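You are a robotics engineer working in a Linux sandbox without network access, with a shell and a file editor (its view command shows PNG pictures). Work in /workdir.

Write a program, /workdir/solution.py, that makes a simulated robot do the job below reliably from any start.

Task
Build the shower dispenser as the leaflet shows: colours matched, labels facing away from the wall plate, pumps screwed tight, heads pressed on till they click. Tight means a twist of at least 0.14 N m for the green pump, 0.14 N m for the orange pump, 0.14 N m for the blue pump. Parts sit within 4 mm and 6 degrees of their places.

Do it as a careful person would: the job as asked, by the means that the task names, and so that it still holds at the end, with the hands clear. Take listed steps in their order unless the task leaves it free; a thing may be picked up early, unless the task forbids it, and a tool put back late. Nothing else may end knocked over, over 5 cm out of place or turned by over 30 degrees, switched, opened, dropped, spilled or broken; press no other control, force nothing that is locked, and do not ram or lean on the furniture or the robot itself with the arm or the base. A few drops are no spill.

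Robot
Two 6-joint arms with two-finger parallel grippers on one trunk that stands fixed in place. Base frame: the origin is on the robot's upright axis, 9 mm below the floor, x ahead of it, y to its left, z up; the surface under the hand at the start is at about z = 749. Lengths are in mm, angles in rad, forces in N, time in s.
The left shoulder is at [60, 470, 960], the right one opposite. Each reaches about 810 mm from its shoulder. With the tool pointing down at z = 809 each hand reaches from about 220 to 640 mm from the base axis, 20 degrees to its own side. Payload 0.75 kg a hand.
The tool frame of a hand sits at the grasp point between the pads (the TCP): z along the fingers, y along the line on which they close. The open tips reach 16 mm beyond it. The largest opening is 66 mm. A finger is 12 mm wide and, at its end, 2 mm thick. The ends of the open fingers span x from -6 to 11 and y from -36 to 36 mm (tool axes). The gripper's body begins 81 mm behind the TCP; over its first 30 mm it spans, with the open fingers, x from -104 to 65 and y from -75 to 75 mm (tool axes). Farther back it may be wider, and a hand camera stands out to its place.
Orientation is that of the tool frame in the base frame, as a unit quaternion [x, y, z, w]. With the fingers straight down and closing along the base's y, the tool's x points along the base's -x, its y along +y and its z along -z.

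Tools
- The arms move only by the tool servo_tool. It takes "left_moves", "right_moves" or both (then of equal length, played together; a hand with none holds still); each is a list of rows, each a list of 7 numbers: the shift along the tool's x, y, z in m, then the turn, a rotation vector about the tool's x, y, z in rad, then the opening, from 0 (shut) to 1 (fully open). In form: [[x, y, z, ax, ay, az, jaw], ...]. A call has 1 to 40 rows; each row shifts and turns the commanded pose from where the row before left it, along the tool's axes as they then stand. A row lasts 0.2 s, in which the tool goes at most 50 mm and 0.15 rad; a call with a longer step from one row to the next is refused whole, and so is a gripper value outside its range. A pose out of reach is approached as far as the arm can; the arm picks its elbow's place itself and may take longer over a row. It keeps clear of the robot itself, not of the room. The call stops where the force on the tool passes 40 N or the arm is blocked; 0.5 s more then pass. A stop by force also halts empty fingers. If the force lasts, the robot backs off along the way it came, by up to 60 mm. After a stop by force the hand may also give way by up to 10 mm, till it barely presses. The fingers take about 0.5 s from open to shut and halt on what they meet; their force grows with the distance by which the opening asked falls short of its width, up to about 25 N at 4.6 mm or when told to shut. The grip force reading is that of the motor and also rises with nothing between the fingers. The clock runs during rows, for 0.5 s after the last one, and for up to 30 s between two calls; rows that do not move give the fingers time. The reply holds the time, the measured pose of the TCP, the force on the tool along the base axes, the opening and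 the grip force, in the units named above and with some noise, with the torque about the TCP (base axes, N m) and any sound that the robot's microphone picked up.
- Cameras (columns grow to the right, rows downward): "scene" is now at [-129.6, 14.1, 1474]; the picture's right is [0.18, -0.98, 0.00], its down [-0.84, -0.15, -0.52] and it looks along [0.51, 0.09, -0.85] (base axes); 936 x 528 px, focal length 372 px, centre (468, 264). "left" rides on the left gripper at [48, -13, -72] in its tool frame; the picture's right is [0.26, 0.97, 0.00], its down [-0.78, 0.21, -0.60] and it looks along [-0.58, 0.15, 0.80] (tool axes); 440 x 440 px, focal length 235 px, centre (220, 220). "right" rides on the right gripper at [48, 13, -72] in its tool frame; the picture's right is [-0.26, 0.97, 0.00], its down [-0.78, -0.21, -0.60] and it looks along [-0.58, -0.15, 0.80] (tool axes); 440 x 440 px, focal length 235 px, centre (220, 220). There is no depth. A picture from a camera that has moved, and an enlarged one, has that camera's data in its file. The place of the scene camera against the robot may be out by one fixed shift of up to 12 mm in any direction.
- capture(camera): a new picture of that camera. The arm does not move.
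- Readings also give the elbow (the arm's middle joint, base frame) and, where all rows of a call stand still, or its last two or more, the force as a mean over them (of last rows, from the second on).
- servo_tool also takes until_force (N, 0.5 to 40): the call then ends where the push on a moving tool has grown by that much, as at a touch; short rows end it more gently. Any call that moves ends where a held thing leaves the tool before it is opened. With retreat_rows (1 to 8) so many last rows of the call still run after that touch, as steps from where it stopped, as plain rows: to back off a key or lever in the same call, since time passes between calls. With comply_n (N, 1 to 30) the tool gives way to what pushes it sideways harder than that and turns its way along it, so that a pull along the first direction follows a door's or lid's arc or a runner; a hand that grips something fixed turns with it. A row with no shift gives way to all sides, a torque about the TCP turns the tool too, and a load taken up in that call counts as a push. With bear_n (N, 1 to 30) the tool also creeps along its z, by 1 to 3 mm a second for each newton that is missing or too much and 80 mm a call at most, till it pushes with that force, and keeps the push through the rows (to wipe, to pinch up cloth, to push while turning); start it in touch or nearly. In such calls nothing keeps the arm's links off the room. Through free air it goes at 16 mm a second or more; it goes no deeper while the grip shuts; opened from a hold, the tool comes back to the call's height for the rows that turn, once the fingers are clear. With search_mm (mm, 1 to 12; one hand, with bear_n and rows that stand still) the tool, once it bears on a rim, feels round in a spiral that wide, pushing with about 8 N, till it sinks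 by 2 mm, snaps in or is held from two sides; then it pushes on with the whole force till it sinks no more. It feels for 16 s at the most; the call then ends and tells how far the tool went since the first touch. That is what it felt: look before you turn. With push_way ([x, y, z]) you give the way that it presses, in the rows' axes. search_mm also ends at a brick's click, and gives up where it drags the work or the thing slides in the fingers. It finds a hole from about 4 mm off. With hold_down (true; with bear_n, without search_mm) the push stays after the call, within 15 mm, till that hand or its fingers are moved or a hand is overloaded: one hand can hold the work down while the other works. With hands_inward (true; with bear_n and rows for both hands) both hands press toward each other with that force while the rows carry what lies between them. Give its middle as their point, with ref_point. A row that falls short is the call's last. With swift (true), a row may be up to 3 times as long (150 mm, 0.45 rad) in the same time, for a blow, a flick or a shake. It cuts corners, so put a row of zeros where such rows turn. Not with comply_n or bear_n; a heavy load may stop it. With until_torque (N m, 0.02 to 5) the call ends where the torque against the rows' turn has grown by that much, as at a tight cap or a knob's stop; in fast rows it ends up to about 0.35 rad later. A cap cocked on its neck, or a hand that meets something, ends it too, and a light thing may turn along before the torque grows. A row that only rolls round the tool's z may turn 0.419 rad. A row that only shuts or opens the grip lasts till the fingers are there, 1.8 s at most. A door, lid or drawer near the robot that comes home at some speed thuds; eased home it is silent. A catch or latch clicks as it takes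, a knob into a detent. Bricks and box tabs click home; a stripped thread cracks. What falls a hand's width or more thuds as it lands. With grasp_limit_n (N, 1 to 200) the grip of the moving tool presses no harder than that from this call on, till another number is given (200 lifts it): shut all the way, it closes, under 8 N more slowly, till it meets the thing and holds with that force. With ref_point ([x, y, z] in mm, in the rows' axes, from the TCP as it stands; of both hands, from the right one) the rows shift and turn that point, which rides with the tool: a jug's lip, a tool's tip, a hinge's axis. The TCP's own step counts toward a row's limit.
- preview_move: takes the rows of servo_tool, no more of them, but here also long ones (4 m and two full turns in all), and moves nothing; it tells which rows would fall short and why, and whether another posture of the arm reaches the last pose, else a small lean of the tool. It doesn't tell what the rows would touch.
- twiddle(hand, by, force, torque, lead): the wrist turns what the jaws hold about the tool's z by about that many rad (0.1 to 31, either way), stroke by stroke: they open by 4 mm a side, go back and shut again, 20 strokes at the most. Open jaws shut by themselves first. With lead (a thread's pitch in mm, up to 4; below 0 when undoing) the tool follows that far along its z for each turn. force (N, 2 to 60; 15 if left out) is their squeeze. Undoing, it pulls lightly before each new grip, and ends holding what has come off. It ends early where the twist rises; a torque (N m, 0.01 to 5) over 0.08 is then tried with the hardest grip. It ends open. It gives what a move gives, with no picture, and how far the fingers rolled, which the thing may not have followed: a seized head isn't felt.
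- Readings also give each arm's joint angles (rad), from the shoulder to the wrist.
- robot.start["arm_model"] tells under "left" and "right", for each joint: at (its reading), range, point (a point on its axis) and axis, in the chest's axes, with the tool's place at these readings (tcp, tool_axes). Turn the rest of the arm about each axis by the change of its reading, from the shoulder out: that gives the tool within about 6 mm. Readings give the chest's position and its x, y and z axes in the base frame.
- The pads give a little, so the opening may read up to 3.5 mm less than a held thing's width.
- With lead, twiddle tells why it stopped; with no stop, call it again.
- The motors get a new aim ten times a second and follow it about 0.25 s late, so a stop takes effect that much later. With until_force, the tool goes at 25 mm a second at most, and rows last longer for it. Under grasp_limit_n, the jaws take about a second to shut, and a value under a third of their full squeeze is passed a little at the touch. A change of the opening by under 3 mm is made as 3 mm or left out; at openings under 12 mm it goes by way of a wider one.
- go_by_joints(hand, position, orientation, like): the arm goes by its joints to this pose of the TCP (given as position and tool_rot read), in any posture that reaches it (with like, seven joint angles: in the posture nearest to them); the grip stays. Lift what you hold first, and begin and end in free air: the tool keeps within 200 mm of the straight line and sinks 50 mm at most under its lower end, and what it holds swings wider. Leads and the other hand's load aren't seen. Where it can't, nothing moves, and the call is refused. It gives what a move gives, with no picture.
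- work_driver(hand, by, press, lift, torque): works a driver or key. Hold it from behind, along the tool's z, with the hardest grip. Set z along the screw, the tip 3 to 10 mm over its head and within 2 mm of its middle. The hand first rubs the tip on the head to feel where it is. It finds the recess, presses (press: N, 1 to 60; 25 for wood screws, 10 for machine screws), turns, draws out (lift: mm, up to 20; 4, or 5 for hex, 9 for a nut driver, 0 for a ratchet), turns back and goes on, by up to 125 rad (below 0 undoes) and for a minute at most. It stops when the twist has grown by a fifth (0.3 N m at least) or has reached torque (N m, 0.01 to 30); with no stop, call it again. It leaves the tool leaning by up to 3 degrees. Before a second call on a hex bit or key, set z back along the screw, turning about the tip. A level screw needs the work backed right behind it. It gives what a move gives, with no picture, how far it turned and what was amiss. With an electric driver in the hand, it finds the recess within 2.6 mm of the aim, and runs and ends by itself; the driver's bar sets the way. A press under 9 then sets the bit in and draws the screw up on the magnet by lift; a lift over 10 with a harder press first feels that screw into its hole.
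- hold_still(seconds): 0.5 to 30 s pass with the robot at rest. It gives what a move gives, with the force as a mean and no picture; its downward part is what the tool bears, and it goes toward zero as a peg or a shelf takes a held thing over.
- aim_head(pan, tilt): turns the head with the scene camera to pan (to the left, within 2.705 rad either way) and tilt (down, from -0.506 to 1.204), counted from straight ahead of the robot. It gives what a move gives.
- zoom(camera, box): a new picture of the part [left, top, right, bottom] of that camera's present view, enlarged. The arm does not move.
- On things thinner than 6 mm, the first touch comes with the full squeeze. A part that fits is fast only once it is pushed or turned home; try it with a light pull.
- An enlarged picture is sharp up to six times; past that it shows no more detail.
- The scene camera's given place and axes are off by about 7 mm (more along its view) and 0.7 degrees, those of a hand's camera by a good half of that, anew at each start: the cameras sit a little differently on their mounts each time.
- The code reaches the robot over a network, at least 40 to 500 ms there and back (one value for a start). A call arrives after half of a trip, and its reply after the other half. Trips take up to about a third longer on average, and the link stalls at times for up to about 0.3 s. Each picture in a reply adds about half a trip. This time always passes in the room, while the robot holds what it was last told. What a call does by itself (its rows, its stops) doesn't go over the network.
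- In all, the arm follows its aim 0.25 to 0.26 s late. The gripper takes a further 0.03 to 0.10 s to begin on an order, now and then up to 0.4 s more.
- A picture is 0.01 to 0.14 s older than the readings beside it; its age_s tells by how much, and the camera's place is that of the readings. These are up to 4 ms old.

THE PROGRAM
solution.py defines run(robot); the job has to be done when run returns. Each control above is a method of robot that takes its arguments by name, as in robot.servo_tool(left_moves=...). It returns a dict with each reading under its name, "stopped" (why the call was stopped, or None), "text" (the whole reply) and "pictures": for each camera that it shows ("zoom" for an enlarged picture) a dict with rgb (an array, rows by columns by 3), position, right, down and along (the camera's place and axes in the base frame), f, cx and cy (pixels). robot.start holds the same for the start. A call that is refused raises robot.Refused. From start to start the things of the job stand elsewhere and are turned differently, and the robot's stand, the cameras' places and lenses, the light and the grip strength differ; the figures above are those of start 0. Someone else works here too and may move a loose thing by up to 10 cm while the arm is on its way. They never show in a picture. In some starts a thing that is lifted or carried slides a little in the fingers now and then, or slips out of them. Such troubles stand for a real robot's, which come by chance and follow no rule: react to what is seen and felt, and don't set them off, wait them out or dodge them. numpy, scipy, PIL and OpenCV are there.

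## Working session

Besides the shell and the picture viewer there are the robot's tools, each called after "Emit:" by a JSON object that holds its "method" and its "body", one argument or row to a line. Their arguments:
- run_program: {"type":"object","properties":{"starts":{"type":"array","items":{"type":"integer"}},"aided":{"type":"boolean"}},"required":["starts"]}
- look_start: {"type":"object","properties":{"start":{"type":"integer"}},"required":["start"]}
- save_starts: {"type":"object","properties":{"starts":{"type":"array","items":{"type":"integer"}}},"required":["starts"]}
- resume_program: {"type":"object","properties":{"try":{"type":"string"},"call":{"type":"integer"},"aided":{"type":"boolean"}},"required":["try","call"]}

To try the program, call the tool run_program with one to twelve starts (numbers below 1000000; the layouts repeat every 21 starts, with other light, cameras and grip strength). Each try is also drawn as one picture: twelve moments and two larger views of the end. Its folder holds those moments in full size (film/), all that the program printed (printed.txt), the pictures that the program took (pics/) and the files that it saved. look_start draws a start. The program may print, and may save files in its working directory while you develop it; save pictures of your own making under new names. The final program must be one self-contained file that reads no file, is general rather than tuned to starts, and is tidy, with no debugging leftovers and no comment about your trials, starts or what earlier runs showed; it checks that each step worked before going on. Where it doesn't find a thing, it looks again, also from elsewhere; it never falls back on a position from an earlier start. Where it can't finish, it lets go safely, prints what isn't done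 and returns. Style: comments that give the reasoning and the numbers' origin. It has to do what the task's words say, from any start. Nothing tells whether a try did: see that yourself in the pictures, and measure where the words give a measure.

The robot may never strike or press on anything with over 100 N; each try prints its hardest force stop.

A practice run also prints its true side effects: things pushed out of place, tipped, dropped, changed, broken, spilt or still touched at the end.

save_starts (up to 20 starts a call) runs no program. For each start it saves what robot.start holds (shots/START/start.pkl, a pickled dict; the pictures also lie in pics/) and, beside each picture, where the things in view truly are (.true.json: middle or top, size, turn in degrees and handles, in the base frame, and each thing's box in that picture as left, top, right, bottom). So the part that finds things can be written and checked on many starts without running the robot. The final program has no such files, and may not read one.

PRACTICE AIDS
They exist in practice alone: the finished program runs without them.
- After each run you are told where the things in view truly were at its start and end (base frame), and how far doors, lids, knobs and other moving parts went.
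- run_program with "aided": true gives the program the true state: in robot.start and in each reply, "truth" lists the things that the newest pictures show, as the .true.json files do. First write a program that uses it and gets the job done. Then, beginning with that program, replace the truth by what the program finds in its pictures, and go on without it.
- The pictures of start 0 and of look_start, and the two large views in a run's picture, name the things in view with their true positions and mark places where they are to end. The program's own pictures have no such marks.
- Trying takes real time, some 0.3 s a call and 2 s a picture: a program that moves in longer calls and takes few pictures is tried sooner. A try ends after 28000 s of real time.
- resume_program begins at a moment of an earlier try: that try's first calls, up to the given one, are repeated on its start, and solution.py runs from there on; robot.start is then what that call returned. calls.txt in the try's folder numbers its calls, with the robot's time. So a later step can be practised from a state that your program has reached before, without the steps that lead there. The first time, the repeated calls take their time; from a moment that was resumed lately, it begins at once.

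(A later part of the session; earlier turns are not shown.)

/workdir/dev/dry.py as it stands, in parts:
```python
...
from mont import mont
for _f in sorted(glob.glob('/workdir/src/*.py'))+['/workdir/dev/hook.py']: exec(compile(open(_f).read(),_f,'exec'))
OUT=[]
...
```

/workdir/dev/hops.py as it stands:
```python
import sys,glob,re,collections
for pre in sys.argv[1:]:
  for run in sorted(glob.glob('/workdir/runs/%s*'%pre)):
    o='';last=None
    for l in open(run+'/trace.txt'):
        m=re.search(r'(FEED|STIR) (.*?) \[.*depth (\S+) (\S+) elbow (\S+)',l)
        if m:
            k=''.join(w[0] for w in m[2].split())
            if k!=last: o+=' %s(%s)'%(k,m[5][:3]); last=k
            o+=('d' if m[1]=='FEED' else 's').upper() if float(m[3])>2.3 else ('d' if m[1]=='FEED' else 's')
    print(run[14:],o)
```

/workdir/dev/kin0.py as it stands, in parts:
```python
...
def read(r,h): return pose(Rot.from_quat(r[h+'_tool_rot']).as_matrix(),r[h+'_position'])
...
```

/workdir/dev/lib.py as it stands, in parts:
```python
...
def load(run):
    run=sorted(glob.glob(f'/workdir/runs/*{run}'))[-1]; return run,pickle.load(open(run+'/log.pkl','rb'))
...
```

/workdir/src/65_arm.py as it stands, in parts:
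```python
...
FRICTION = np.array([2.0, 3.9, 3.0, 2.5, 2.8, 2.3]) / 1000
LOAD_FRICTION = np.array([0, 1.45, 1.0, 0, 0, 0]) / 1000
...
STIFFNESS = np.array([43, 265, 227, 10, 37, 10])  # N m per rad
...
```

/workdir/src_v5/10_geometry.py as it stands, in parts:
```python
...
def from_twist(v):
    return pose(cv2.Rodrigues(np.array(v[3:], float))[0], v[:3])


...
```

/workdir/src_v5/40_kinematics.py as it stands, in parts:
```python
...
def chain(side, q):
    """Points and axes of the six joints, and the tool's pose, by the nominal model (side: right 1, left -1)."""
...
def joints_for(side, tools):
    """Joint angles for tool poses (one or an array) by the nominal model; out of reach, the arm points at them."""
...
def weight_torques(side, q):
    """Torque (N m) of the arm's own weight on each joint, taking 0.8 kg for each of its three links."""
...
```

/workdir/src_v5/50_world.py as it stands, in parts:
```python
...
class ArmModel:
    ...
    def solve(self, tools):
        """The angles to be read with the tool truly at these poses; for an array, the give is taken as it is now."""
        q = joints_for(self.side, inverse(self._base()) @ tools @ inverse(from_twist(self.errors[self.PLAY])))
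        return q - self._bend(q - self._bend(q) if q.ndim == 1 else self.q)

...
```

```bash
cd /workdir && for r in 047_start27 047_start31; do echo $r; grep -v "None \['stops so far" runs/$r/trace.txt | grep -B4 -A1 -E "<.*passed its limit" | cut -c1-160; done; grep -o "^ *[0-9]* .*stops so far: [0-9]" runs/047_start31/trace.txt | awk '{k=$NF; if(k!=l) print $1,k; l=k}'; grep -B14 "SETBACK the fingers missed" runs/047_start28/trace.txt | cut -c1-150
```

```text
047_start27
 69   151  bring green bottle GOAL [412.8 394.3 733.1] -30
 70   156     mv l   [412. 390. 899.] miss [-0.9  1.1  5.8] [  0 -16   0  -6  10  -8] F [-11   3  14] op 45.0
 71   158     mv l   [424. 392. 890.] miss [10.5  3.1 16.3] [-14 -30 -21   0   1   1] F [-8  5 35] op 45.9
 72   158   look l gbo:0.31!18 gbo:0.69!22 gco:0.61 br:0.19!34 br:0.72!31 in hand [-1.  -1.3  7.7 -5.5 -5.   0.7]
 73   160    < servo_tool stopped in row 4 (left hand): the force on the tool passed its limit at 42 N (the readings are from after the stop); the commanded pos
 73   160     mv l   [421. 393. 886.] miss [ 9.4  5.1 25.6] [ -47    1 -110   67  165  -62] F [-5  1 -2] op 45.9
047_start31
 62   136     mv l T [486.  -1. 791.] miss [-1.  -0.1 -1.9] [ 1  6 -7 -7  9  0] F [ 20 -15 -10] op 3.2
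 63   138     mv l   [485.   2. 815.] miss [ -2.1   2.7 -10.6] [ -2  18  -6 -11  12  14] F [ 21 -16 -13] op 3.2
 64   138   look l bbo:0.73 in hand [ 1.3 -0.6 -0.4  0.   0.3 -0.2]
 64   138  bring bracket relay [ 310.  -110.   734.2] 90
 65   144    < servo_tool stopped in row 13 (left hand): the force on the tool passed its limit at 40 N (the readings are from after the stop); the commanded po
 65   144     mv l   [523.   5. 823.] miss [238.5 106.5 -10.4] [-470  305 -568  -18  478 -192] F [-2  2  1] op 3.2
 65   144 SETBACK the left arm was stopped: stopped in row 13 (left hand): the force on the tool passed its limit at 40 N (the readings are from after the stop)
 65   144 STAGE setback cpu 23
 66   145  bring bracket relay [ 310.  -110.   734.2] 90
 67   147    < servo_tool stopped in row 3 (left hand): the force on the tool passed its limit at 40 N (the readings are from after the stop); the commanded pos
 67   147     mv l   [520.   6. 819.] miss [235.6 108.1 -13.8] [-471  305 -558  -17  483 -189] F [-4  4 -1] op 3.2
 68   148    < servo_tool stopped in row 3 (left hand): the force on the tool passed its limit at 40 N (the readings are from after the stop); the commanded pos
 68   148     mv l   [517.   9. 810.] miss [ 30.8   9.2 -28. ] [ -51  171 -258  -68  161   78] F [-19  14   0] op 3.2
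 69   149  bring bracket relay [ 310.  -110.   734.2] 90
 70   151    < servo_tool stopped in row 4 (left hand): the force on the tool passed its limit at 40 N (the readings are from after the stop); the commanded pos
 70   151     mv l   [515.   9. 810.] miss [230.5 111.  -23.2] [-470  304 -527  -11  474 -189] F [-10   6  -1] op 3.2
 71   152    < servo_tool stopped in row 3 (left hand): the force on the tool passed its limit at 40 N (the readings are from after the stop); the commanded pos
 71   152     mv l   [511.  11. 800.] miss [ 24.1  11.  -37.5] [ -47  170 -227  -63  152   78] F [-19  14   0] op 3.2
 72   154    < servo_tool stopped in row 3 (left hand): the force on the tool passed its limit at 40 N (the readings are from after the stop); the commanded pos
 72   154     mv l   [513.  19. 796.] miss [ 212.5 -622.6 -264.5] [ 1240  1240  -883   702  -610 -1215] F [-19  14   1] op 3.2
65 1
67 2
68 3
70 4
71 5
72 6
281   518  plan orange collar right w 37 at [349.6  -1.5 758. ] tilt 10 q [ 1.   0.8  1.3  0.   0.9 -0. ] cost 0.6
282   526     mv l   [ 296.  642. 1061.] miss [-3.8  0.3  0.8] [ -7 -10   7  -2   2  -2] F [9 6 3] op 49.7
283   531     mv r   [337. -20. 828.] miss [-5.3  0.3 -0. ] [ 9 -3  5  1  6 -5] F [ -8 -12   2] op 66.0
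284   531   look r bpu:0.56 bco:0.80 oco:0.80 oco:0.80
284   531  plan orange collar right w 37 at [350.   -1.5 758. ] tilt 10 q [ 1.   0.8  1.3  0.   0.9 -0. ] cost 0.2
285   534     mv r   [344. -19. 787.] miss [ 0.7 -1.   1.4] [-2 -5  4 -1 -1  8] F [ -8 -12   4] op 49.9
286   535     mv r   [346. -18. 776.] miss [ 1.4 -0.9 -1.4] [-5  1  4  7 -8 -9] F [ -8 -11   4] op 49.9
287   536     mv r   [347. -18. 776.] miss [ 1.7 -1.2 -1. ] [-2  1  2 -6 -5  3] F [ -5 -10   2] op 49.9
288   538     mv r   [345. -17. 778.] miss [-0.1 -0.1  0.2] [ 0  1 -2  1  4  2] F [ -8 -12   2] op 49.9
289   538   look r oco:0.00
290   539     mv r   [345. -16. 762.] miss [-0.5  0.4  0.4] [ 2  1 -4 -2  6  0] F [ -6 -11   4] op 49.9
291   541     mv r T [346. -13. 755.] miss [-0.2  2.7  1.2] [ 2 -1 -2  5 -6 -2] F [-2 -4  4] op 49.9
292   542  gripped orange collar 0.0 of 37 force 22.9
294   546     mv r   [338. -21. 828.] miss [ 0.6 -0.9 -0.7] [ -2  -4  10   0 -12   4] F [ 1  2 -8] op 13.0
294   546 SETBACK the fingers missed the orange collar ['fit_collar', 'fit', 'bring', 'pick', 'grip']
```

```bash
cd /workdir && awk '$1>=33 && $1<=100' runs/047_start31/trace.txt | grep -v "stops so far" | grep -v "  <" | grep -E "plan|SITE|ASIDE|bring|TIGHT|STAGE" | cut -c1-150; python3 - <<'EOF'
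import pickle,numpy as np
np.set_printoptions(precision=2,suppress=True)
for run,rng in (('047_start31',range(61,86)),('045_start14',range(118,126))):
  L=pickle.load(open(f'/workdir/runs/{run}/log.pkl','rb'))['log']
  for i in rng:
    n,k,r=L[i-1]
    if 'left_moves' in k: print(i,np.delete(r['left_joint angles'],2),len(k['left_moves']),np.array(k['left_moves'][min(2,len(k['left_moves'])-1)][:6])*[1e3,1e3,1e3,1,1,1],r['left_ft_force'],bool(r['stopped']))
EOF
awk '$1>=50 && $1<=70' runs/047_start27/trace.txt | cut -c1-150
```

```text
 33    81 STAGE find the parts cpu 16
 33    81 STAGE get at the parts cpu 17
 33    81   SITE 6.532867469781966 [ 300. -160.] -90.00000000000001
 33    81   ASIDE plate
 33    81  plan plate right w 54 at [ 329.7 -257.   751. ] tilt 0 q [0.7 0.5 2.1 0.  0.5 0.5] cost 0.6
 36    93  plan plate right w 54 at [ 329.4 -257.2  751.7] tilt 0 q [0.7 0.4 2.1 0.  0.5 0.5] cost 0.3
 44   103  bring plate relay [ 510.  -220.   734.2] 30
 52   114  plan bracket left w 3 at [492.7 -17.5 789.7] tilt 40 q [ 0.7  1.   1.   0.8  0.8 -1.3] cost 3.4
 55   126  plan bracket left w 3 at [492.3 -18.2 789.6] tilt 40 q [ 0.7  1.   1.   0.8  0.8 -1.3] cost 3.0
 64   138  bring bracket relay [ 310.  -110.   734.2] 90
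 65   144 SETBACK the left arm was stopped: stopped in row 13 (left hand): the force on the tool passed its limit at 40 N (the readings are from after
 65   144 STAGE setback cpu 23
 66   145  bring bracket relay [ 310.  -110.   734.2] 90
 69   149  bring bracket relay [ 310.  -110.   734.2] 90
 72   154   SITE 3.423985518729728 [ 300. -160.] 90.0
 72   154  plan bracket left w 3 at [508.   53.2 797.4] tilt 27 q [ 0.6  1.   1.   0.5  1.  -1.1] cost 0.9
 75   160  plan bracket left w 3 at [506.4  58.4 787.7] tilt 20 q [0.6 0.9 1.  0.4 1.  2.1] cost 1.3
 78   178  plan bracket left w 3 at [507.   59.  787.7] tilt 20 q [0.6 0.9 1.  0.4 1.  2.1] cost 0.7
 86   188  bring bracket GOAL [ 300.  -160.   734.2] 90
 95   208 STAGE stand the bracket within reach cpu 32
61 [ 0.68  0.99  1.05  0.79  0.76 -1.33] 2 [0. 0. 0. 0. 0. 0.] [-14.5, 12.2, 5.2] False
62 [ 0.68  0.95  1.13  0.83  0.73 -1.38] 6 [ 2.34  0.15 -2.72 -0.   -0.   -0.  ] [20.0, -14.9, -10.5] False
63 [ 0.68  0.9   1.13  0.78  0.78 -1.3 ] 4 [-7.68  0.1  -8.77 -0.   -0.   -0.  ] [20.6, -15.9, -13.2] False
65 [ 0.63  1.03  0.83  0.7   0.96 -1.22] 40 [-0.91  6.08  0.26  0.   -0.    0.  ] [-2.3, 2.2, 0.6] True
66 [ 0.63  1.03  0.83  0.7   0.96 -1.22] 2 [0. 0. 0. 0. 0. 0.] [-2.5, 2.1, -1.4] False
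67 [ 0.63  1.03  0.84  0.7   0.97 -1.22] 40 [-9.08 -1.69 -9.69  0.   -0.01  0.01] [-4.4, 4.4, -1.0] True
68 [ 0.63  1.03  0.87  0.7   0.95 -1.22] 8 [-3.06 -5.63 -1.14 -0.01 -0.01  0.  ] [-19.1, 14.4, -0.2] True
69 [ 0.63  1.03  0.87  0.7   0.95 -1.22] 2 [0. 0. 0. 0. 0. 0.] [-21.4, 15.7, -0.5] False
70 [ 0.63  1.03  0.87  0.7   0.96 -1.22] 40 [ -9.67  -1.91 -10.35   0.    -0.01   0.01] [-9.5, 6.5, -0.9] True
71 [ 0.63  1.03  0.9   0.7   0.94 -1.22] 7 [-5.05 -5.86 -2.63 -0.01 -0.01  0.01] [-18.7, 13.7, 0.0] True
72 [ 0.62  1.03  0.92  0.7   0.94 -1.22] 40 [  4.33   7.31 -14.06  -0.01   0.01  -0.03] [-18.9, 14.2, 0.6] True
73 [ 0.57  0.79  1.01  0.51  1.13 -1.11] 8 [  0.2   -1.01 -15.59   0.     0.03   0.  ] [21.7, -13.2, -4.5] False
76 [0.6  0.75 1.02 0.41 1.18 0.71] 40 [ -6.87  -4.56 -14.33   0.    -0.     0.01] [1.9, -0.3, 4.3] False
77 [0.62 0.81 1.02 0.33 1.13 2.13] 28 [-0.35  0.56  1.32 -0.   -0.   -0.05] [-10.6, 7.9, 2.1] False
79 [0.62 0.85 1.03 0.35 1.06 2.11] 4 [-1.14 -0.87  9.78  0.    0.   -0.  ] [1.2, -0.1, 4.3] False
80 [0.63 0.87 1.04 0.35 1.03 2.1 ] 3 [-0.69  0.28  2.62 -0.   -0.   -0.  ] [3.5, -1.5, 5.4] False
82 [0.63 0.93 1.01 0.35 1.01 2.1 ] 3 [-1.49 -0.36  6.82 -0.   -0.   -0.  ] [-16.2, 12.0, 4.1] False
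83 [0.64 0.95 1.01 0.36 0.99 2.1 ] 3 [-0.26 -0.2   1.83  0.    0.    0.  ] [-17.1, 12.7, 3.6] False
84 [0.64 0.95 1.01 0.36 0.99 2.1 ] 2 [0. 0. 0. 0. 0. 0.] [5.7, -3.2, 4.4] False
85 [0.64 0.92 0.98 0.34 1.07 2.13] 4 [  4.77   0.21 -11.59   0.     0.     0.  ] [1.7, -2.4, -13.2] False
118 [0.77 1.1  0.82 0.69 0.81 1.94] 2 [0. 0. 0. 0. 0. 0.] [-14.8, 13.5, 4.7] False
119 [0.77 0.95 1.12 0.8  0.69 1.78] 17 [-2.41 -0.84 -2.06  0.   -0.   -0.  ] [16.8, -16.2, -9.7] False
120 [0.77 0.9  1.13 0.74 0.74 1.85] 4 [ 12.35  -3.27 -10.81   0.01   0.01   0.01] [3.2, -3.3, -14.1] False
122 [0.77 0.88 1.13 0.73 0.78 1.85] 28 [ 13.71   4.72 -22.81  -0.03  -0.     0.09] [1.9, -1.7, -1.6] True
123 [0.77 0.88 1.13 0.73 0.78 1.85] 2 [0. 0. 0. 0. 0. 0.] [1.0, 0.0, -0.2] False
124 [0.73 0.87 1.23 0.79 0.74 1.79] 6 [-33.78 -13.17 -31.53   0.05   0.01  -0.05] [-12.5, 10.1, 0.7] True
125 [0.77 0.87 1.1  0.74 0.77 1.88] 3 [10.89 -1.87 -2.45  0.01  0.01  0.01] [-13.0, 13.0, -1.5] False
 51   127     mv l   [542. 352. 862.] miss [0.9 0.1 4.5] [-2 -6 -4  2  5  1] F [ 4 -1 -7] op 16.2
 52   127   look l gbo:0.74 br:0.67 br:0.68
 52   127 STAGE stand the bracket within reach cpu 22
 53   132     mv l   [ 302.  641. 1059.] miss [ 2.2 -0.4 -1.2] [ 4  4  0  2 -6 -3] F [9 5 4] op 16.2
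 59   132   look s gbo:0.88 obo:0.84 bbo:0.86 br:0.70 pl:0.86 gpu:0.81 opu:0.76 bpu:0.83 gco:0.87 oco:0.86 bco:0.87 ghe:0.84 ohe:0.74 bhe:0.87
 59   132  plan green bottle left w 46 at [571.8 447.7 828.9] tilt 0 q [0.  0.7 1.3 0.  1.1 1.4] cost 0.5
 60   141     mv l   [567. 446. 904.] miss [-1.9  0.2  0.2] [-2 -5  9  4  0 -2] F [-15   1   1] op 66.0
 61   141   look l br:0.64 gbo:0.77 gbo:0.78
 61   141  plan green bottle left w 46 at [570.7 448.3 828.9] tilt 0 q [0.  0.7 1.3 0.  1.1 1.4] cost 0.1
 62   143     mv l   [567. 447. 873.] miss [-0.5  1.3  0.2] [-2 -3  4 -2 -2  1] F [0 0 5] op 59.1
 63   144     mv l   [568. 446. 864.] miss [-0.   0.3 -0.3] [ 0  1 -1 -2  1  1] F [0 0 5] op 59.1
 64   144   look l gbo:0.82
 65   146     mv l   [569. 445. 837.] miss [ 0.7 -1.2  0.4] [ 1  2 -4  3  2 -5] F [1 0 5] op 59.1
 66   147     mv l T [568. 447. 829.] miss [-0.3  0.2 -0.5] [ 1  2 -1 -4  2  1] F [2 0 3] op 59.1
 67   149  gripped green bottle 45.0 of 46 force 33.4
 68   151     mv l   [569. 446. 862.] miss [ 0.5 -0.7 -1.6] [ 1  6 -6  1  3  3] F [ 4  0 -8] op 45.0
 69   151   look l gbo:0.67 gbo:0.68 in hand [-0.7 -0.2  0.8 -0.3 -0.1  0.1]
 69   151  bring green bottle GOAL [412.8 394.3 733.1] -30
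 70   156     mv l   [412. 390. 899.] miss [-0.9  1.1  5.8] [  0 -16   0  -6  10  -8] F [-11   3  14] op 45.0
```

```bash
cd /workdir/dev && cat > drag.py <<'EOF'
import glob,pickle,sys
for _f in sorted(glob.glob('/workdir/src/*.py')): exec(compile(open(_f).read(),_f,'exec'))
np.set_printoptions(precision=2,suppress=True,linewidth=200)
def pred(side,q,dq,load):
    P,A,T=chain(side,q); J=np.c_[np.cross(A,T[:3,3]-P)/1000,A]
    tl=-load*J[:,2]; tw=weight_torques(side,q)
    tau=tl-np.clip(dq/0.002,-1,1)*(FRICTION+LOAD_FRICTION*abs(tw+tl))*STIFFNESS
    return np.linalg.norm(np.linalg.solve(J,tau)[:3])
R=[]
for f in sorted(glob.glob('/workdir/runs/04[2-9]*/log.pkl')):
    L=pickle.load(open(f,'rb'))['log']
    tr=open(f.replace('log.pkl','trace.txt')).read().split('\n')
    if 'find the parts' not in ''.join(tr): continue
    grips={int(l.split()[0]) for l in tr if 'gripped bracket' in l}; load=0
    for i in range(1,len(L)):
        n,k,r=L[i]
        if i+1 in grips: load=6
        for name,side in(('left',-1),('right',1)):
            if name+'_moves' in k:
                rows=np.array(k[name+'_moves'])
                if rows[0,6]>0: load=0
                q=np.delete(L[i-1][2][name+'_joint angles'],2); T=chain(side,q)[2]; best=(0,q,0)
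                if min(q[2],r[name+'_joint angles'][3])>1.3 and not r['stopped']: continue
                st=r['stopped'] and 'passed its limit' in r['stopped']
                if st: rows=rows[:int(r['stopped'].split()[3])]
                for row in rows:
                    T=T@from_twist(np.r_[row[:3]*1000,row[3:6]]); q2=joints_for(side,T)
                    best=max(best,(pred(side,q2,q2-q,load),q2,(q2-q)[:3]),key=by_cost); q=q2
                R.append((best[0],bool(st),f.split('/')[3],i+1,load,best[1][1:3],best[2]))
R.sort(key=lambda r:-r[0])
for j,r in enumerate(R):
    if j<25 or r[1]: print(j,'%.0f'%r[0],*r[1:])
EOF
python3 drag.py
```

```text
Traceback (most recent call last):
  File "/workdir/dev/drag.py", line 22, in <module>
    q=np.delete(L[i-1][2][name+'_joint angles'],2); T=chain(side,q)[2]; best=(0,q,0)
                ~~~~~~~~~^^^^^^^^^^^^^^^^^^^^^^
KeyError: 'left_joint angles'
```

```bash
cd /workdir/dev && python3 - <<'EOF'
s=open('drag.py').read()
s=s.replace("L[i-1][2][name+'_joint angles']","next(L[j][2][name+'_joint angles'] for j in range(i-1,-1,-1) if name+'_joint angles' in L[j][2])")
open('drag.py','w').write(s)
EOF
python3 drag.py
```

```text
Traceback (most recent call last):
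  File "/workdir/dev/drag.py", line 22, in <module>
    q=np.delete(next(L[j][2][name+'_joint angles'] for j in range(i-1,-1,-1) if name+'_joint angles' in L[j][2]),2); T=chain(side,q)[2]; best=(0,q,0)
                ~~~~^^^^^^^^^^^^^^^^^^^^^^^^^^^^^^^^^^^^^^^^^^^^^^^^^^^^^^^^^^^^^^^^^^^^^^^^^^^^^^^^^^^^^^^^^^^^
StopIteration
```

```bash
cd /workdir/dev && sed -i 's/for i in range(1,len(L)):/for i in range(14,len(L)):/' drag.py && python3 drag.py
```

```text
0 152 False 042_start15 916 0 [1.   0.36] [-0.    0.02 -0.06]
1 152 False 042_start15 905 0 [1.   0.36] [-0.01  0.02 -0.05]
2 152 False 042_start15 945 0 [0.99 0.36] [-0.   -0.01  0.02]
3 152 False 042_start15 950 0 [0.99 0.36] [ 0.    0.   -0.02]
4 150 False 042_start15 1106 0 [0.97 0.36] [ 0.   -0.05  0.01]
5 148 False 042_start15 1094 0 [1.   0.36] [-0.01  0.02 -0.04]
6 148 False 042_start15 859 0 [1.01 0.36] [-0.    0.01 -0.01]
7 148 False 042_start15 1126 0 [1.01 0.36] [-0.01  0.02 -0.02]
8 144 False 042_start15 944 0 [1.   0.37] [-0.01  0.02 -0.03]
9 143 False 042_start15 1107 0 [1.   0.37] [-0.    0.05 -0.05]
10 141 False 042_start15 1110 0 [1.01 0.37] [-0.    0.01 -0.01]
11 141 False 042_start15 846 0 [1.   0.37] [-0.01  0.01 -0.02]
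12 139 False 042_start15 1179 0 [0.93 0.37] [ 0.    0.   -0.01]
13 137 False 042_start15 1132 0 [0.96 0.38] [ 0.01 -0.05  0.01]
14 137 False 047_start28 370 0 [1.24 0.38] [-0.    0.   -0.03]
15 136 False 042_start15 856 0 [0.97 0.38] [ 0.    0.01 -0.05]
16 135 False 042_start15 1078 0 [0.99 0.38] [-0.01  0.02 -0.04]
17 128 False 042_start15 919 0 [0.99 0.39] [-0.01  0.02 -0.05]
18 126 False 042_start15 830 0 [0.99 0.39] [-0.01  0.02 -0.04]
19 124 False 042_start15 855 0 [0.99 0.4 ] [ 0.    0.01 -0.02]
20 123 False 045_start2 67 0 [0.87 0.4 ] [-0.06  0.04 -0.06]
21 122 False 042_start15 888 0 [0.92 0.4 ] [-0.   -0.04  0.02]
22 121 False 042_start15 817 0 [0.98 0.4 ] [-0.01  0.02 -0.04]
23 121 False 042_start15 1091 0 [0.99 0.4 ] [-0.    0.03 -0.07]
24 120 False 042_start15 1122 0 [0.99 0.4 ] [-0.    0.   -0.01]
171 56 True 047_start31 65 6 [1.08 0.8 ] [-0.    0.   -0.02]
187 54 True 047_start31 68 6 [0.98 0.86] [ 0.   -0.05  0.02]
202 51 True 047_start31 71 6 [0.98 0.89] [ 0.01 -0.05  0.02]
216 49 True 047_start31 72 6 [0.98 0.91] [-0.01 -0.05  0.  ]
364 39 True 045_start14 196 6 [0.78 1.12] [-0.01 -0.05  0.  ]
366 38 True 045_start14 150 6 [0.83 1.13] [-0.02 -0.05  0.01]
372 38 True 045_start14 148 6 [0.78 1.14] [-0.01 -0.05  0.01]
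373 38 True 045_start14 221 6 [0.78 1.14] [-0.01 -0.05  0.01]
376 38 True 045_start14 122 6 [0.77 1.14] [-0.01 -0.01  0.01]
386 37 True 045_start14 124 6 [0.81 1.18] [-0.03 -0.07  0.05]
387 37 True 045_start14 198 6 [0.82 1.17] [-0.03 -0.06  0.04]
395 37 True 045_start14 223 6 [0.79 1.19] [-0.03 -0.07  0.06]
405 37 True 045_start14 247 6 [0.81 1.2 ] [-0.03 -0.07  0.06]
452 35 True 047_start31 67 6 [0.97 0.83] [-0.   -0.01  0.  ]
474 34 True 047_start31 70 6 [0.94 0.87] [ 0.   -0.02  0.  ]
1183 24 True 045_start14 245 6 [0.86 1.14] [ 0.   -0.03 -0.  ]
1998 9 True 045_start2 642 0 [0.68 1.42] [-0.02  0.01  0.02]
2003 9 True 045_start2 641 0 [0.68 1.38] [-0.03  0.01  0.03]
2025 9 True 045_start2 657 0 [0.55 1.52] [0.   0.03 0.01]
2395 6 True 047_start27 73 0 [0.15 1.97] [ 0. -0.  0.]
```

```bash
cd /workdir/dev && cat > drag.py <<'EOF'
import glob,pickle,sys
for _f in sorted(glob.glob('/workdir/src/*.py')): exec(compile(open(_f).read(),_f,'exec'))
np.set_printoptions(precision=2,suppress=True,linewidth=200)
R=[]
for f in sorted(glob.glob('/workdir/runs/0[2-9]*/log.pkl')):
    try: tr=open(f.replace('log.pkl','trace.txt')).read().split('\n')
    except: continue
    if 'find the parts' not in ''.join(tr): continue
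    L=pickle.load(open(f,'rb'))['log']
    grips={int(l.split()[0]) for l in tr if 'gripped bracket' in l}; load=0
    for i in range(14,len(L)):
        n,k,r=L[i]
        if i+1 in grips: load=6
        for name,side in(('left',-1),('right',1)):
            if name+'_moves' in k:
                rows=np.array(k[name+'_moves'])
                if rows[0,6]>0: load=0
                if not load or len(rows)<5: continue
                q=np.delete(next(L[j][2][name+'_joint angles'] for j in range(i-1,-1,-1) if name+'_joint angles' in L[j][2]),2); T=chain(side,q)[2]; best=(0,q,0)
                st=r['stopped'] and 'passed its limit' in r['stopped']
                if st: rows=rows[:int(r['stopped'].split()[3])]
                if abs(rows[:,:3]).max()<.007: continue
                for row in rows:
                    T=T@from_twist(np.r_[row[:3]*1000,row[3:6]]); q2=joints_for(side,T)
                    if q2[1]<q[1]-.005: best=max(best,(np.linalg.norm((T[:3,3]-100*T[:3,2]-(60,-470*side,0))[:2]),q2,(q2-q)[:3]),key=by_cost)
                    q=q2
                R.append((best[0],bool(st),f.split('/')[3],i+1,best[1][1:5],best[2]))
R.sort(key=lambda r:-r[0])
for j,r in enumerate(R):
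    if r[0]>500 or r[1]: print('%.0f'%r[0],*r[1:])
EOF
python3 drag.py
```

```text
654 False 047_start22 80 [1.1  0.8  0.62 0.43] [ 0.   -0.04  0.02]
624 False 045_start14 119 [1.06 0.84 0.69 0.81] [ 0.   -0.04  0.02]
619 True 047_start31 65 [1.02 0.81 0.7  0.95] [ 0.   -0.06  0.  ]
615 True 047_start31 67 [0.98 0.83 0.7  0.97] [ 0.   -0.05 -0.  ]
613 True 047_start31 68 [0.98 0.86 0.71 0.96] [ 0.   -0.05  0.02]
611 True 047_start31 70 [0.98 0.87 0.71 0.96] [ 0.   -0.05 -0.  ]
609 True 047_start31 71 [0.98 0.89 0.71 0.94] [ 0.01 -0.05  0.02]
606 True 047_start31 72 [0.98 0.91 0.7  0.95] [-0.01 -0.05  0.  ]
603 False 045_start2 124 [ 0.96  1.14 -0.97  0.48] [-0.   -0.04  0.02]
596 False 047_start31 62 [0.95 1.07 0.8  0.75] [-0.   -0.04  0.02]
590 False 045_start14 269 [0.88 1.12 0.74 0.74] [ 0.   -0.03  0.  ]
590 True 045_start14 196 [0.88 1.12 0.72 0.75] [ 0.   -0.03  0.  ]
589 True 045_start14 221 [0.88 1.13 0.73 0.73] [ 0.   -0.03 -0.  ]
589 True 045_start14 148 [0.88 1.13 0.75 0.74] [ 0.   -0.02 -0.  ]
589 True 045_start14 245 [0.86 1.14 0.75 0.72] [ 0.   -0.03 -0.  ]
587 False 047_start22 83 [0.77 1.31 0.98 0.34] [ 0.   -0.04  0.  ]
587 True 045_start14 122 [0.88 1.13 0.74 0.76] [ 0.   -0.02 -0.  ]
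585 False 045_start2 127 [ 0.81  1.26 -0.96  0.53] [-0.   -0.05  0.  ]
582 True 045_start14 150 [0.83 1.13 0.72 0.82] [-0.02 -0.05  0.01]
581 True 045_start14 198 [0.82 1.17 0.75 0.77] [-0.03 -0.06  0.04]
580 True 045_start14 124 [0.81 1.18 0.77 0.76] [-0.03 -0.07  0.05]
578 True 045_start14 247 [0.81 1.2  0.77 0.74] [-0.03 -0.07  0.06]
577 False 047_start31 87 [0.91 0.98 0.34 1.08] [-0.   -0.01 -0.  ]
577 True 045_start14 223 [0.79 1.19 0.76 0.78] [-0.03 -0.07  0.06]
577 False 047_start25 86 [ 0.9   0.98 -0.26  1.08] [ 0.   -0.01 -0.  ]
576 False 042_start8 63 [0.92 0.94 0.32 1.16] [ 0.01 -0.03  0.06]
573 False 035_start4 81 [ 0.88  1.   -0.26  1.1 ] [ 0.01 -0.01  0.03]
572 False 045_start17 63 [0.88 0.94 0.04 1.19] [ 0.   -0.03 -0.  ]
572 False 047_start28 64 [0.89 0.99 0.33 1.14] [-0.   -0.01 -0.  ]
572 False 034_start0 62 [0.81 1.07 0.3  1.  ] [-0.   -0.03 -0.  ]
569 False 034_start9 63 [ 0.83  1.13 -0.47  0.91] [-0.   -0.03 -0.  ]
560 False 047_start27 44 [0.81 1.18 0.32 0.91] [-0.   -0.01 -0.  ]
558 False 042_start15 149 [0.88 0.95 0.02 1.32] [ 0.01 -0.03  0.06]
544 False 045_start14 84 [ 0.86  0.97 -0.14  1.43] [ 0.   -0.03 -0.  ]
541 False 045_start14 63 [ 0.76  1.31 -0.19  0.79] [-0.01 -0.04  0.07]
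531 False 045_start12 82 [0.73 1.24 0.13 1.08] [-0.01 -0.01  0.03]
```

```bash
cd /workdir && awk '$1>=380 && $1<=390' runs/047_start28/trace.txt | grep look | cut -c1-170; echo; n=$(grep "SETBACK the blue pump does not" runs/047_start26/trace.txt | awk '{print $1}'); awk -v n=$n '$1>=n-75 && $1<=n' runs/047_start26/trace.txt | grep -E "FEED|STIR|plan" | cut -c1-150; grep -B12 -A12 "SETBACK the dispenser" runs/047_start26/trace.txt | cut -c1-150; python3 dev/hops.py 047
```

```text
382   708   look r gpu:0.34 gpu:0.37 in hand [ 2.2 -0.   2.1 -0.3 -3.2  0.3]
384   710   look r obo:0.33 obo:0.29 gpu:0.40 gpu:0.40 gbo:0.56 gbo:0.63 in hand [ 2.2 -0.   2.1 -0.4 -3.2  0.3]
387   714   look r gpu:0.32 gpu:0.35 in hand [ 2.2 -0.   2.1 -0.4 -3.2  0.3]
389   718   look r gpu:0.27 gpu:0.25 LOST ['gpu'] in hand [ 2.2 -0.   2.1 -0.4 -3.2  0.3]

383   633   FEED blue pump [ 0.8 -1.9 -4. ] 1.2 depth 3.8 -112.0 elbow 1.53
388   639   FEED blue pump [-0.2  0.7 -8.4] 0.6 depth 8.3 -21 elbow 1.66
393   644   FEED blue pump [ 2.1 -1.6  0. ] 0.5 depth -0.1 0 elbow 1.65
395   648   STIR blue pump [ 2.4 -2.2 -0.3] 0.4 depth 0.2 0 elbow 1.65
397   652   STIR blue pump [ 1.5 -2.3 -0.7] 1.4 depth 0.4 0 elbow 1.65
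403   658   FEED blue pump [ 1.  -1.5 -0.4] 1.4 depth 0.1 0 elbow 1.68
405   662   STIR blue pump [ 0.5 -2.2 -0.8] 2.7 depth 0.2 0 elbow 1.68
407   667   STIR blue pump [ 0.7 -2.1 -0.9] 2.9 depth 0.3 0 elbow 1.68
412   672   FEED blue pump [ 1.5 -1.8  0. ] 0.1 depth -0.0 0 elbow 1.65
414   676   STIR blue pump [ 1.4 -2.2 -0.6] 0.7 depth 0.4 0 elbow 1.65
416   680   STIR blue pump [ 1.8 -3.  -0.5] 1.0 depth 0.3 0 elbow 1.65
421   686   FEED blue pump [ 2.  -0.7 -0.3] 1.2 depth 0.1 0 elbow 1.68
423   690   STIR blue pump [ 2.3 -1.6 -0.6] 1.1 depth 0.3 0 elbow 1.67
425   694   STIR blue pump [ 1.8 -1.9 -0.9] 1.0 depth 0.7 0 elbow 1.68
431   700   FEED blue pump [ 0.8 -0.5 -0.6] 1.2 depth 0.3 0 elbow 1.68
433   704   STIR blue pump [ 0.7 -0.7 -1. ] 1.6 depth 0.6 0 elbow 1.67
435   708   STIR blue pump [-0.8 -0.7 -0.8] 1.9 depth 0.4 0 elbow 1.69
440   713   FEED blue pump [ 1.9 -2.3 -0.1] 0.8 depth -0.1 0 elbow 1.67
442   718   STIR blue pump [ 1.5 -2.2 -0.2] 1.4 depth -0.1 0 elbow 1.68
444   722   STIR blue pump [ 2.5 -3.5 -0.3] 1.6 depth -0.0 0 elbow 1.67
449   727   FEED blue pump [ 1.8  1.1 -0.7] 3.8 depth -0.1 0 elbow 1.65
451   731   STIR blue pump [ 1.4  1.1 -0.7] 4.7 depth -0.2 0 elbow 1.65
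453   736   STIR blue pump [ 1.2  0.7 -0.9] 4.6 depth -0.0 0 elbow 1.65
542   930     mv l T [351. 108. 887.] miss [0.3 0.  0.3] [-1  0  0  2  0 20] F [-1  0  3] op 31.4
543   931     mv l T [351. 108. 887.] miss [0.1 0.3 0.3] [-1  0  0  2  2 20] F [0 0 2] op 31.4
544   932     mv l T [351. 108. 887.] miss [0.1 0.3 0.3] [-1  0  0  2  2 20] F [0 0 2] op 31.4
544   932   TWIST 0.04 0.02 0.05
545   933     mv l T [351. 108. 886.] miss [ 0.   0.5 -0.5] [-1  0  3  2 -2 54] F [  7 -10   7] op 31.4
546   934     mv l T [351. 108. 887.] miss [ 0.1  0.4 -0.2] [-1 -2  5  2 -5 52] F [  6 -11   7] op 31.4
547   935     mv l T [351. 108. 887.] miss [ 0.1  0.4 -0.2] [-1 -2  5  2 -5 52] F [ 6 -8  7] op 31.4
547   935   TWIST 0.41 0.39 0.37
548   936     mv l T [350. 109. 887.] miss [-0.5  0.8  0.6] [ 0  0 -2  0  7  3] F [-6  9  0] op 31.4
550   939     mv l   [353. 106. 919.] miss [ 1.8 -2.2  6.6] [ 1 -9 -9 -3  1  1] F [ 2 -2 -7] op 47.5
551   939   look l pl:0.37 pl:0.36 gpu:0.74 gpu:0.73
553   950     mv l   [348. 109. 949.] miss [0.  0.7 4.3] [-3 -8 -2  4  6  8] F [-1  1 -6] op 47.5
553   950 SETBACK the dispenser has turned along ['screw_pump']
553   950 STAGE setback cpu 93
554   955     mv l   [ 301.  642. 1059.] miss [ 1.   0.7 -0.9] [ 2  3  0 -3 -5  2] F [9 7 4] op 47.5
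560   955   look s gbo:0.58 bbo:0.16 br:0.51 pl:0.72 gpu:0.78 opu:0.82 bpu:0.83 gco:0.82 oco:0.78 bco:0.81 ghe:0.87 ohe:0.87 bhe:0.84
561   966     mv l   [348. 104. 931.] miss [-2.3 -2.7 -3.3] [ 8  8 -1 -2 -3 12] F [-8 10 -2] op 47.5
562   966   look l br:0.57 pl:0.74 gco:0.65!20 gpu:0.79 gpu:0.79
563   968     mv l   [352. 107. 908.] miss [ 1.9 -0.8  0.5] [ -3   5 -11   1   5  -9] F [ 2 -2  5] op 47.5
564   970     mv l   [352. 109. 895.] miss [0.5 1.7 2. ] [-4 -6  3  1  3  0] F [ 1 -2  5] op 47.5
565   971     mv l   [350. 109. 885.] miss [-0.8  1.1  0. ] [-1 -6 11  1 -8 -1] F [ 2 -2  4] op 47.5
566   972     mv l   [349. 109. 884.] miss [-0.7  1.  -1.1] [-1  2  0  1  6 -1] F [-5  6  2] op 47.5
567   973     mv l   [351. 107. 884.] miss [ 1.2 -0.8 -0.1] [ 0  0  0 -4 -6  2] F [ 2 -2  4] op 47.5
568   974     mv l   [350. 108. 882.] miss [-0.4  0.4 -1.6] [ 0  0  5 -1 -6 -5] F [ 2 -2  2] op 47.5
570   977    < servo_tool stopped in row 3 (left hand): the torque grew by the amount asked; the commanded pose is now the measured one ['stopped in r
047_start22  gb(1.3)D ob(1.6)D bb(1.9)D p(1.6)D gc(1.6)D oc(1.7)dssD bc(2.0)D gp(1.1)DDdsS op(1.8)DDD bp(0.6)DdSdssD gh(1.0)dssdsS oh(0.9)dS
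047_start25  gb(0.7)D ob(0.5)d bb(2.2)D p(1.7)D gc(1.5)D oc(0.8)dS bc(0.7)dsS gp(1.3)DDD op(1.6)DDD bp(1.8)DDD gh(1.4)D oh(1.8)dsS bh(1.9)D
047_start26  gb(1.5)D ob(1.5)D bb(1.5)D p(0.6)dssdssdS gc(1.6)D oc(1.3)D bc(1.2)D gp(1.0)DDD op(1.0)DdD bp(1.5)DDdssdssdssdssdssdssdssDDD gh(0.8)dssdsS oh(1.6)dssD bh(1.4)dS
047_start27  gb(2.0)D ob(1.7)D bb(1.3)D
047_start28  gb(1.9)D ob(1.4)D bb(1.0)dssD p(1.4)D gc(1.8)dssdS oc(1.7)D bc(0.9)D gp(2.0)DDdDDD op(1.8)DDdssdS bp(1.4)DDD gh(1.8)dS oh(1.5)dS bh(1.5)D
047_start31  gb(2.0)D ob(1.1)D bb(1.6)D p(1.8)D gc(0.8)D oc(0.8)D bc(1.0)dssD gp(1.7)DDD op(1.5)DDD bp(1.4)DDD gh(1.9)D oh(1.7)D bh(1.5)dsS
```

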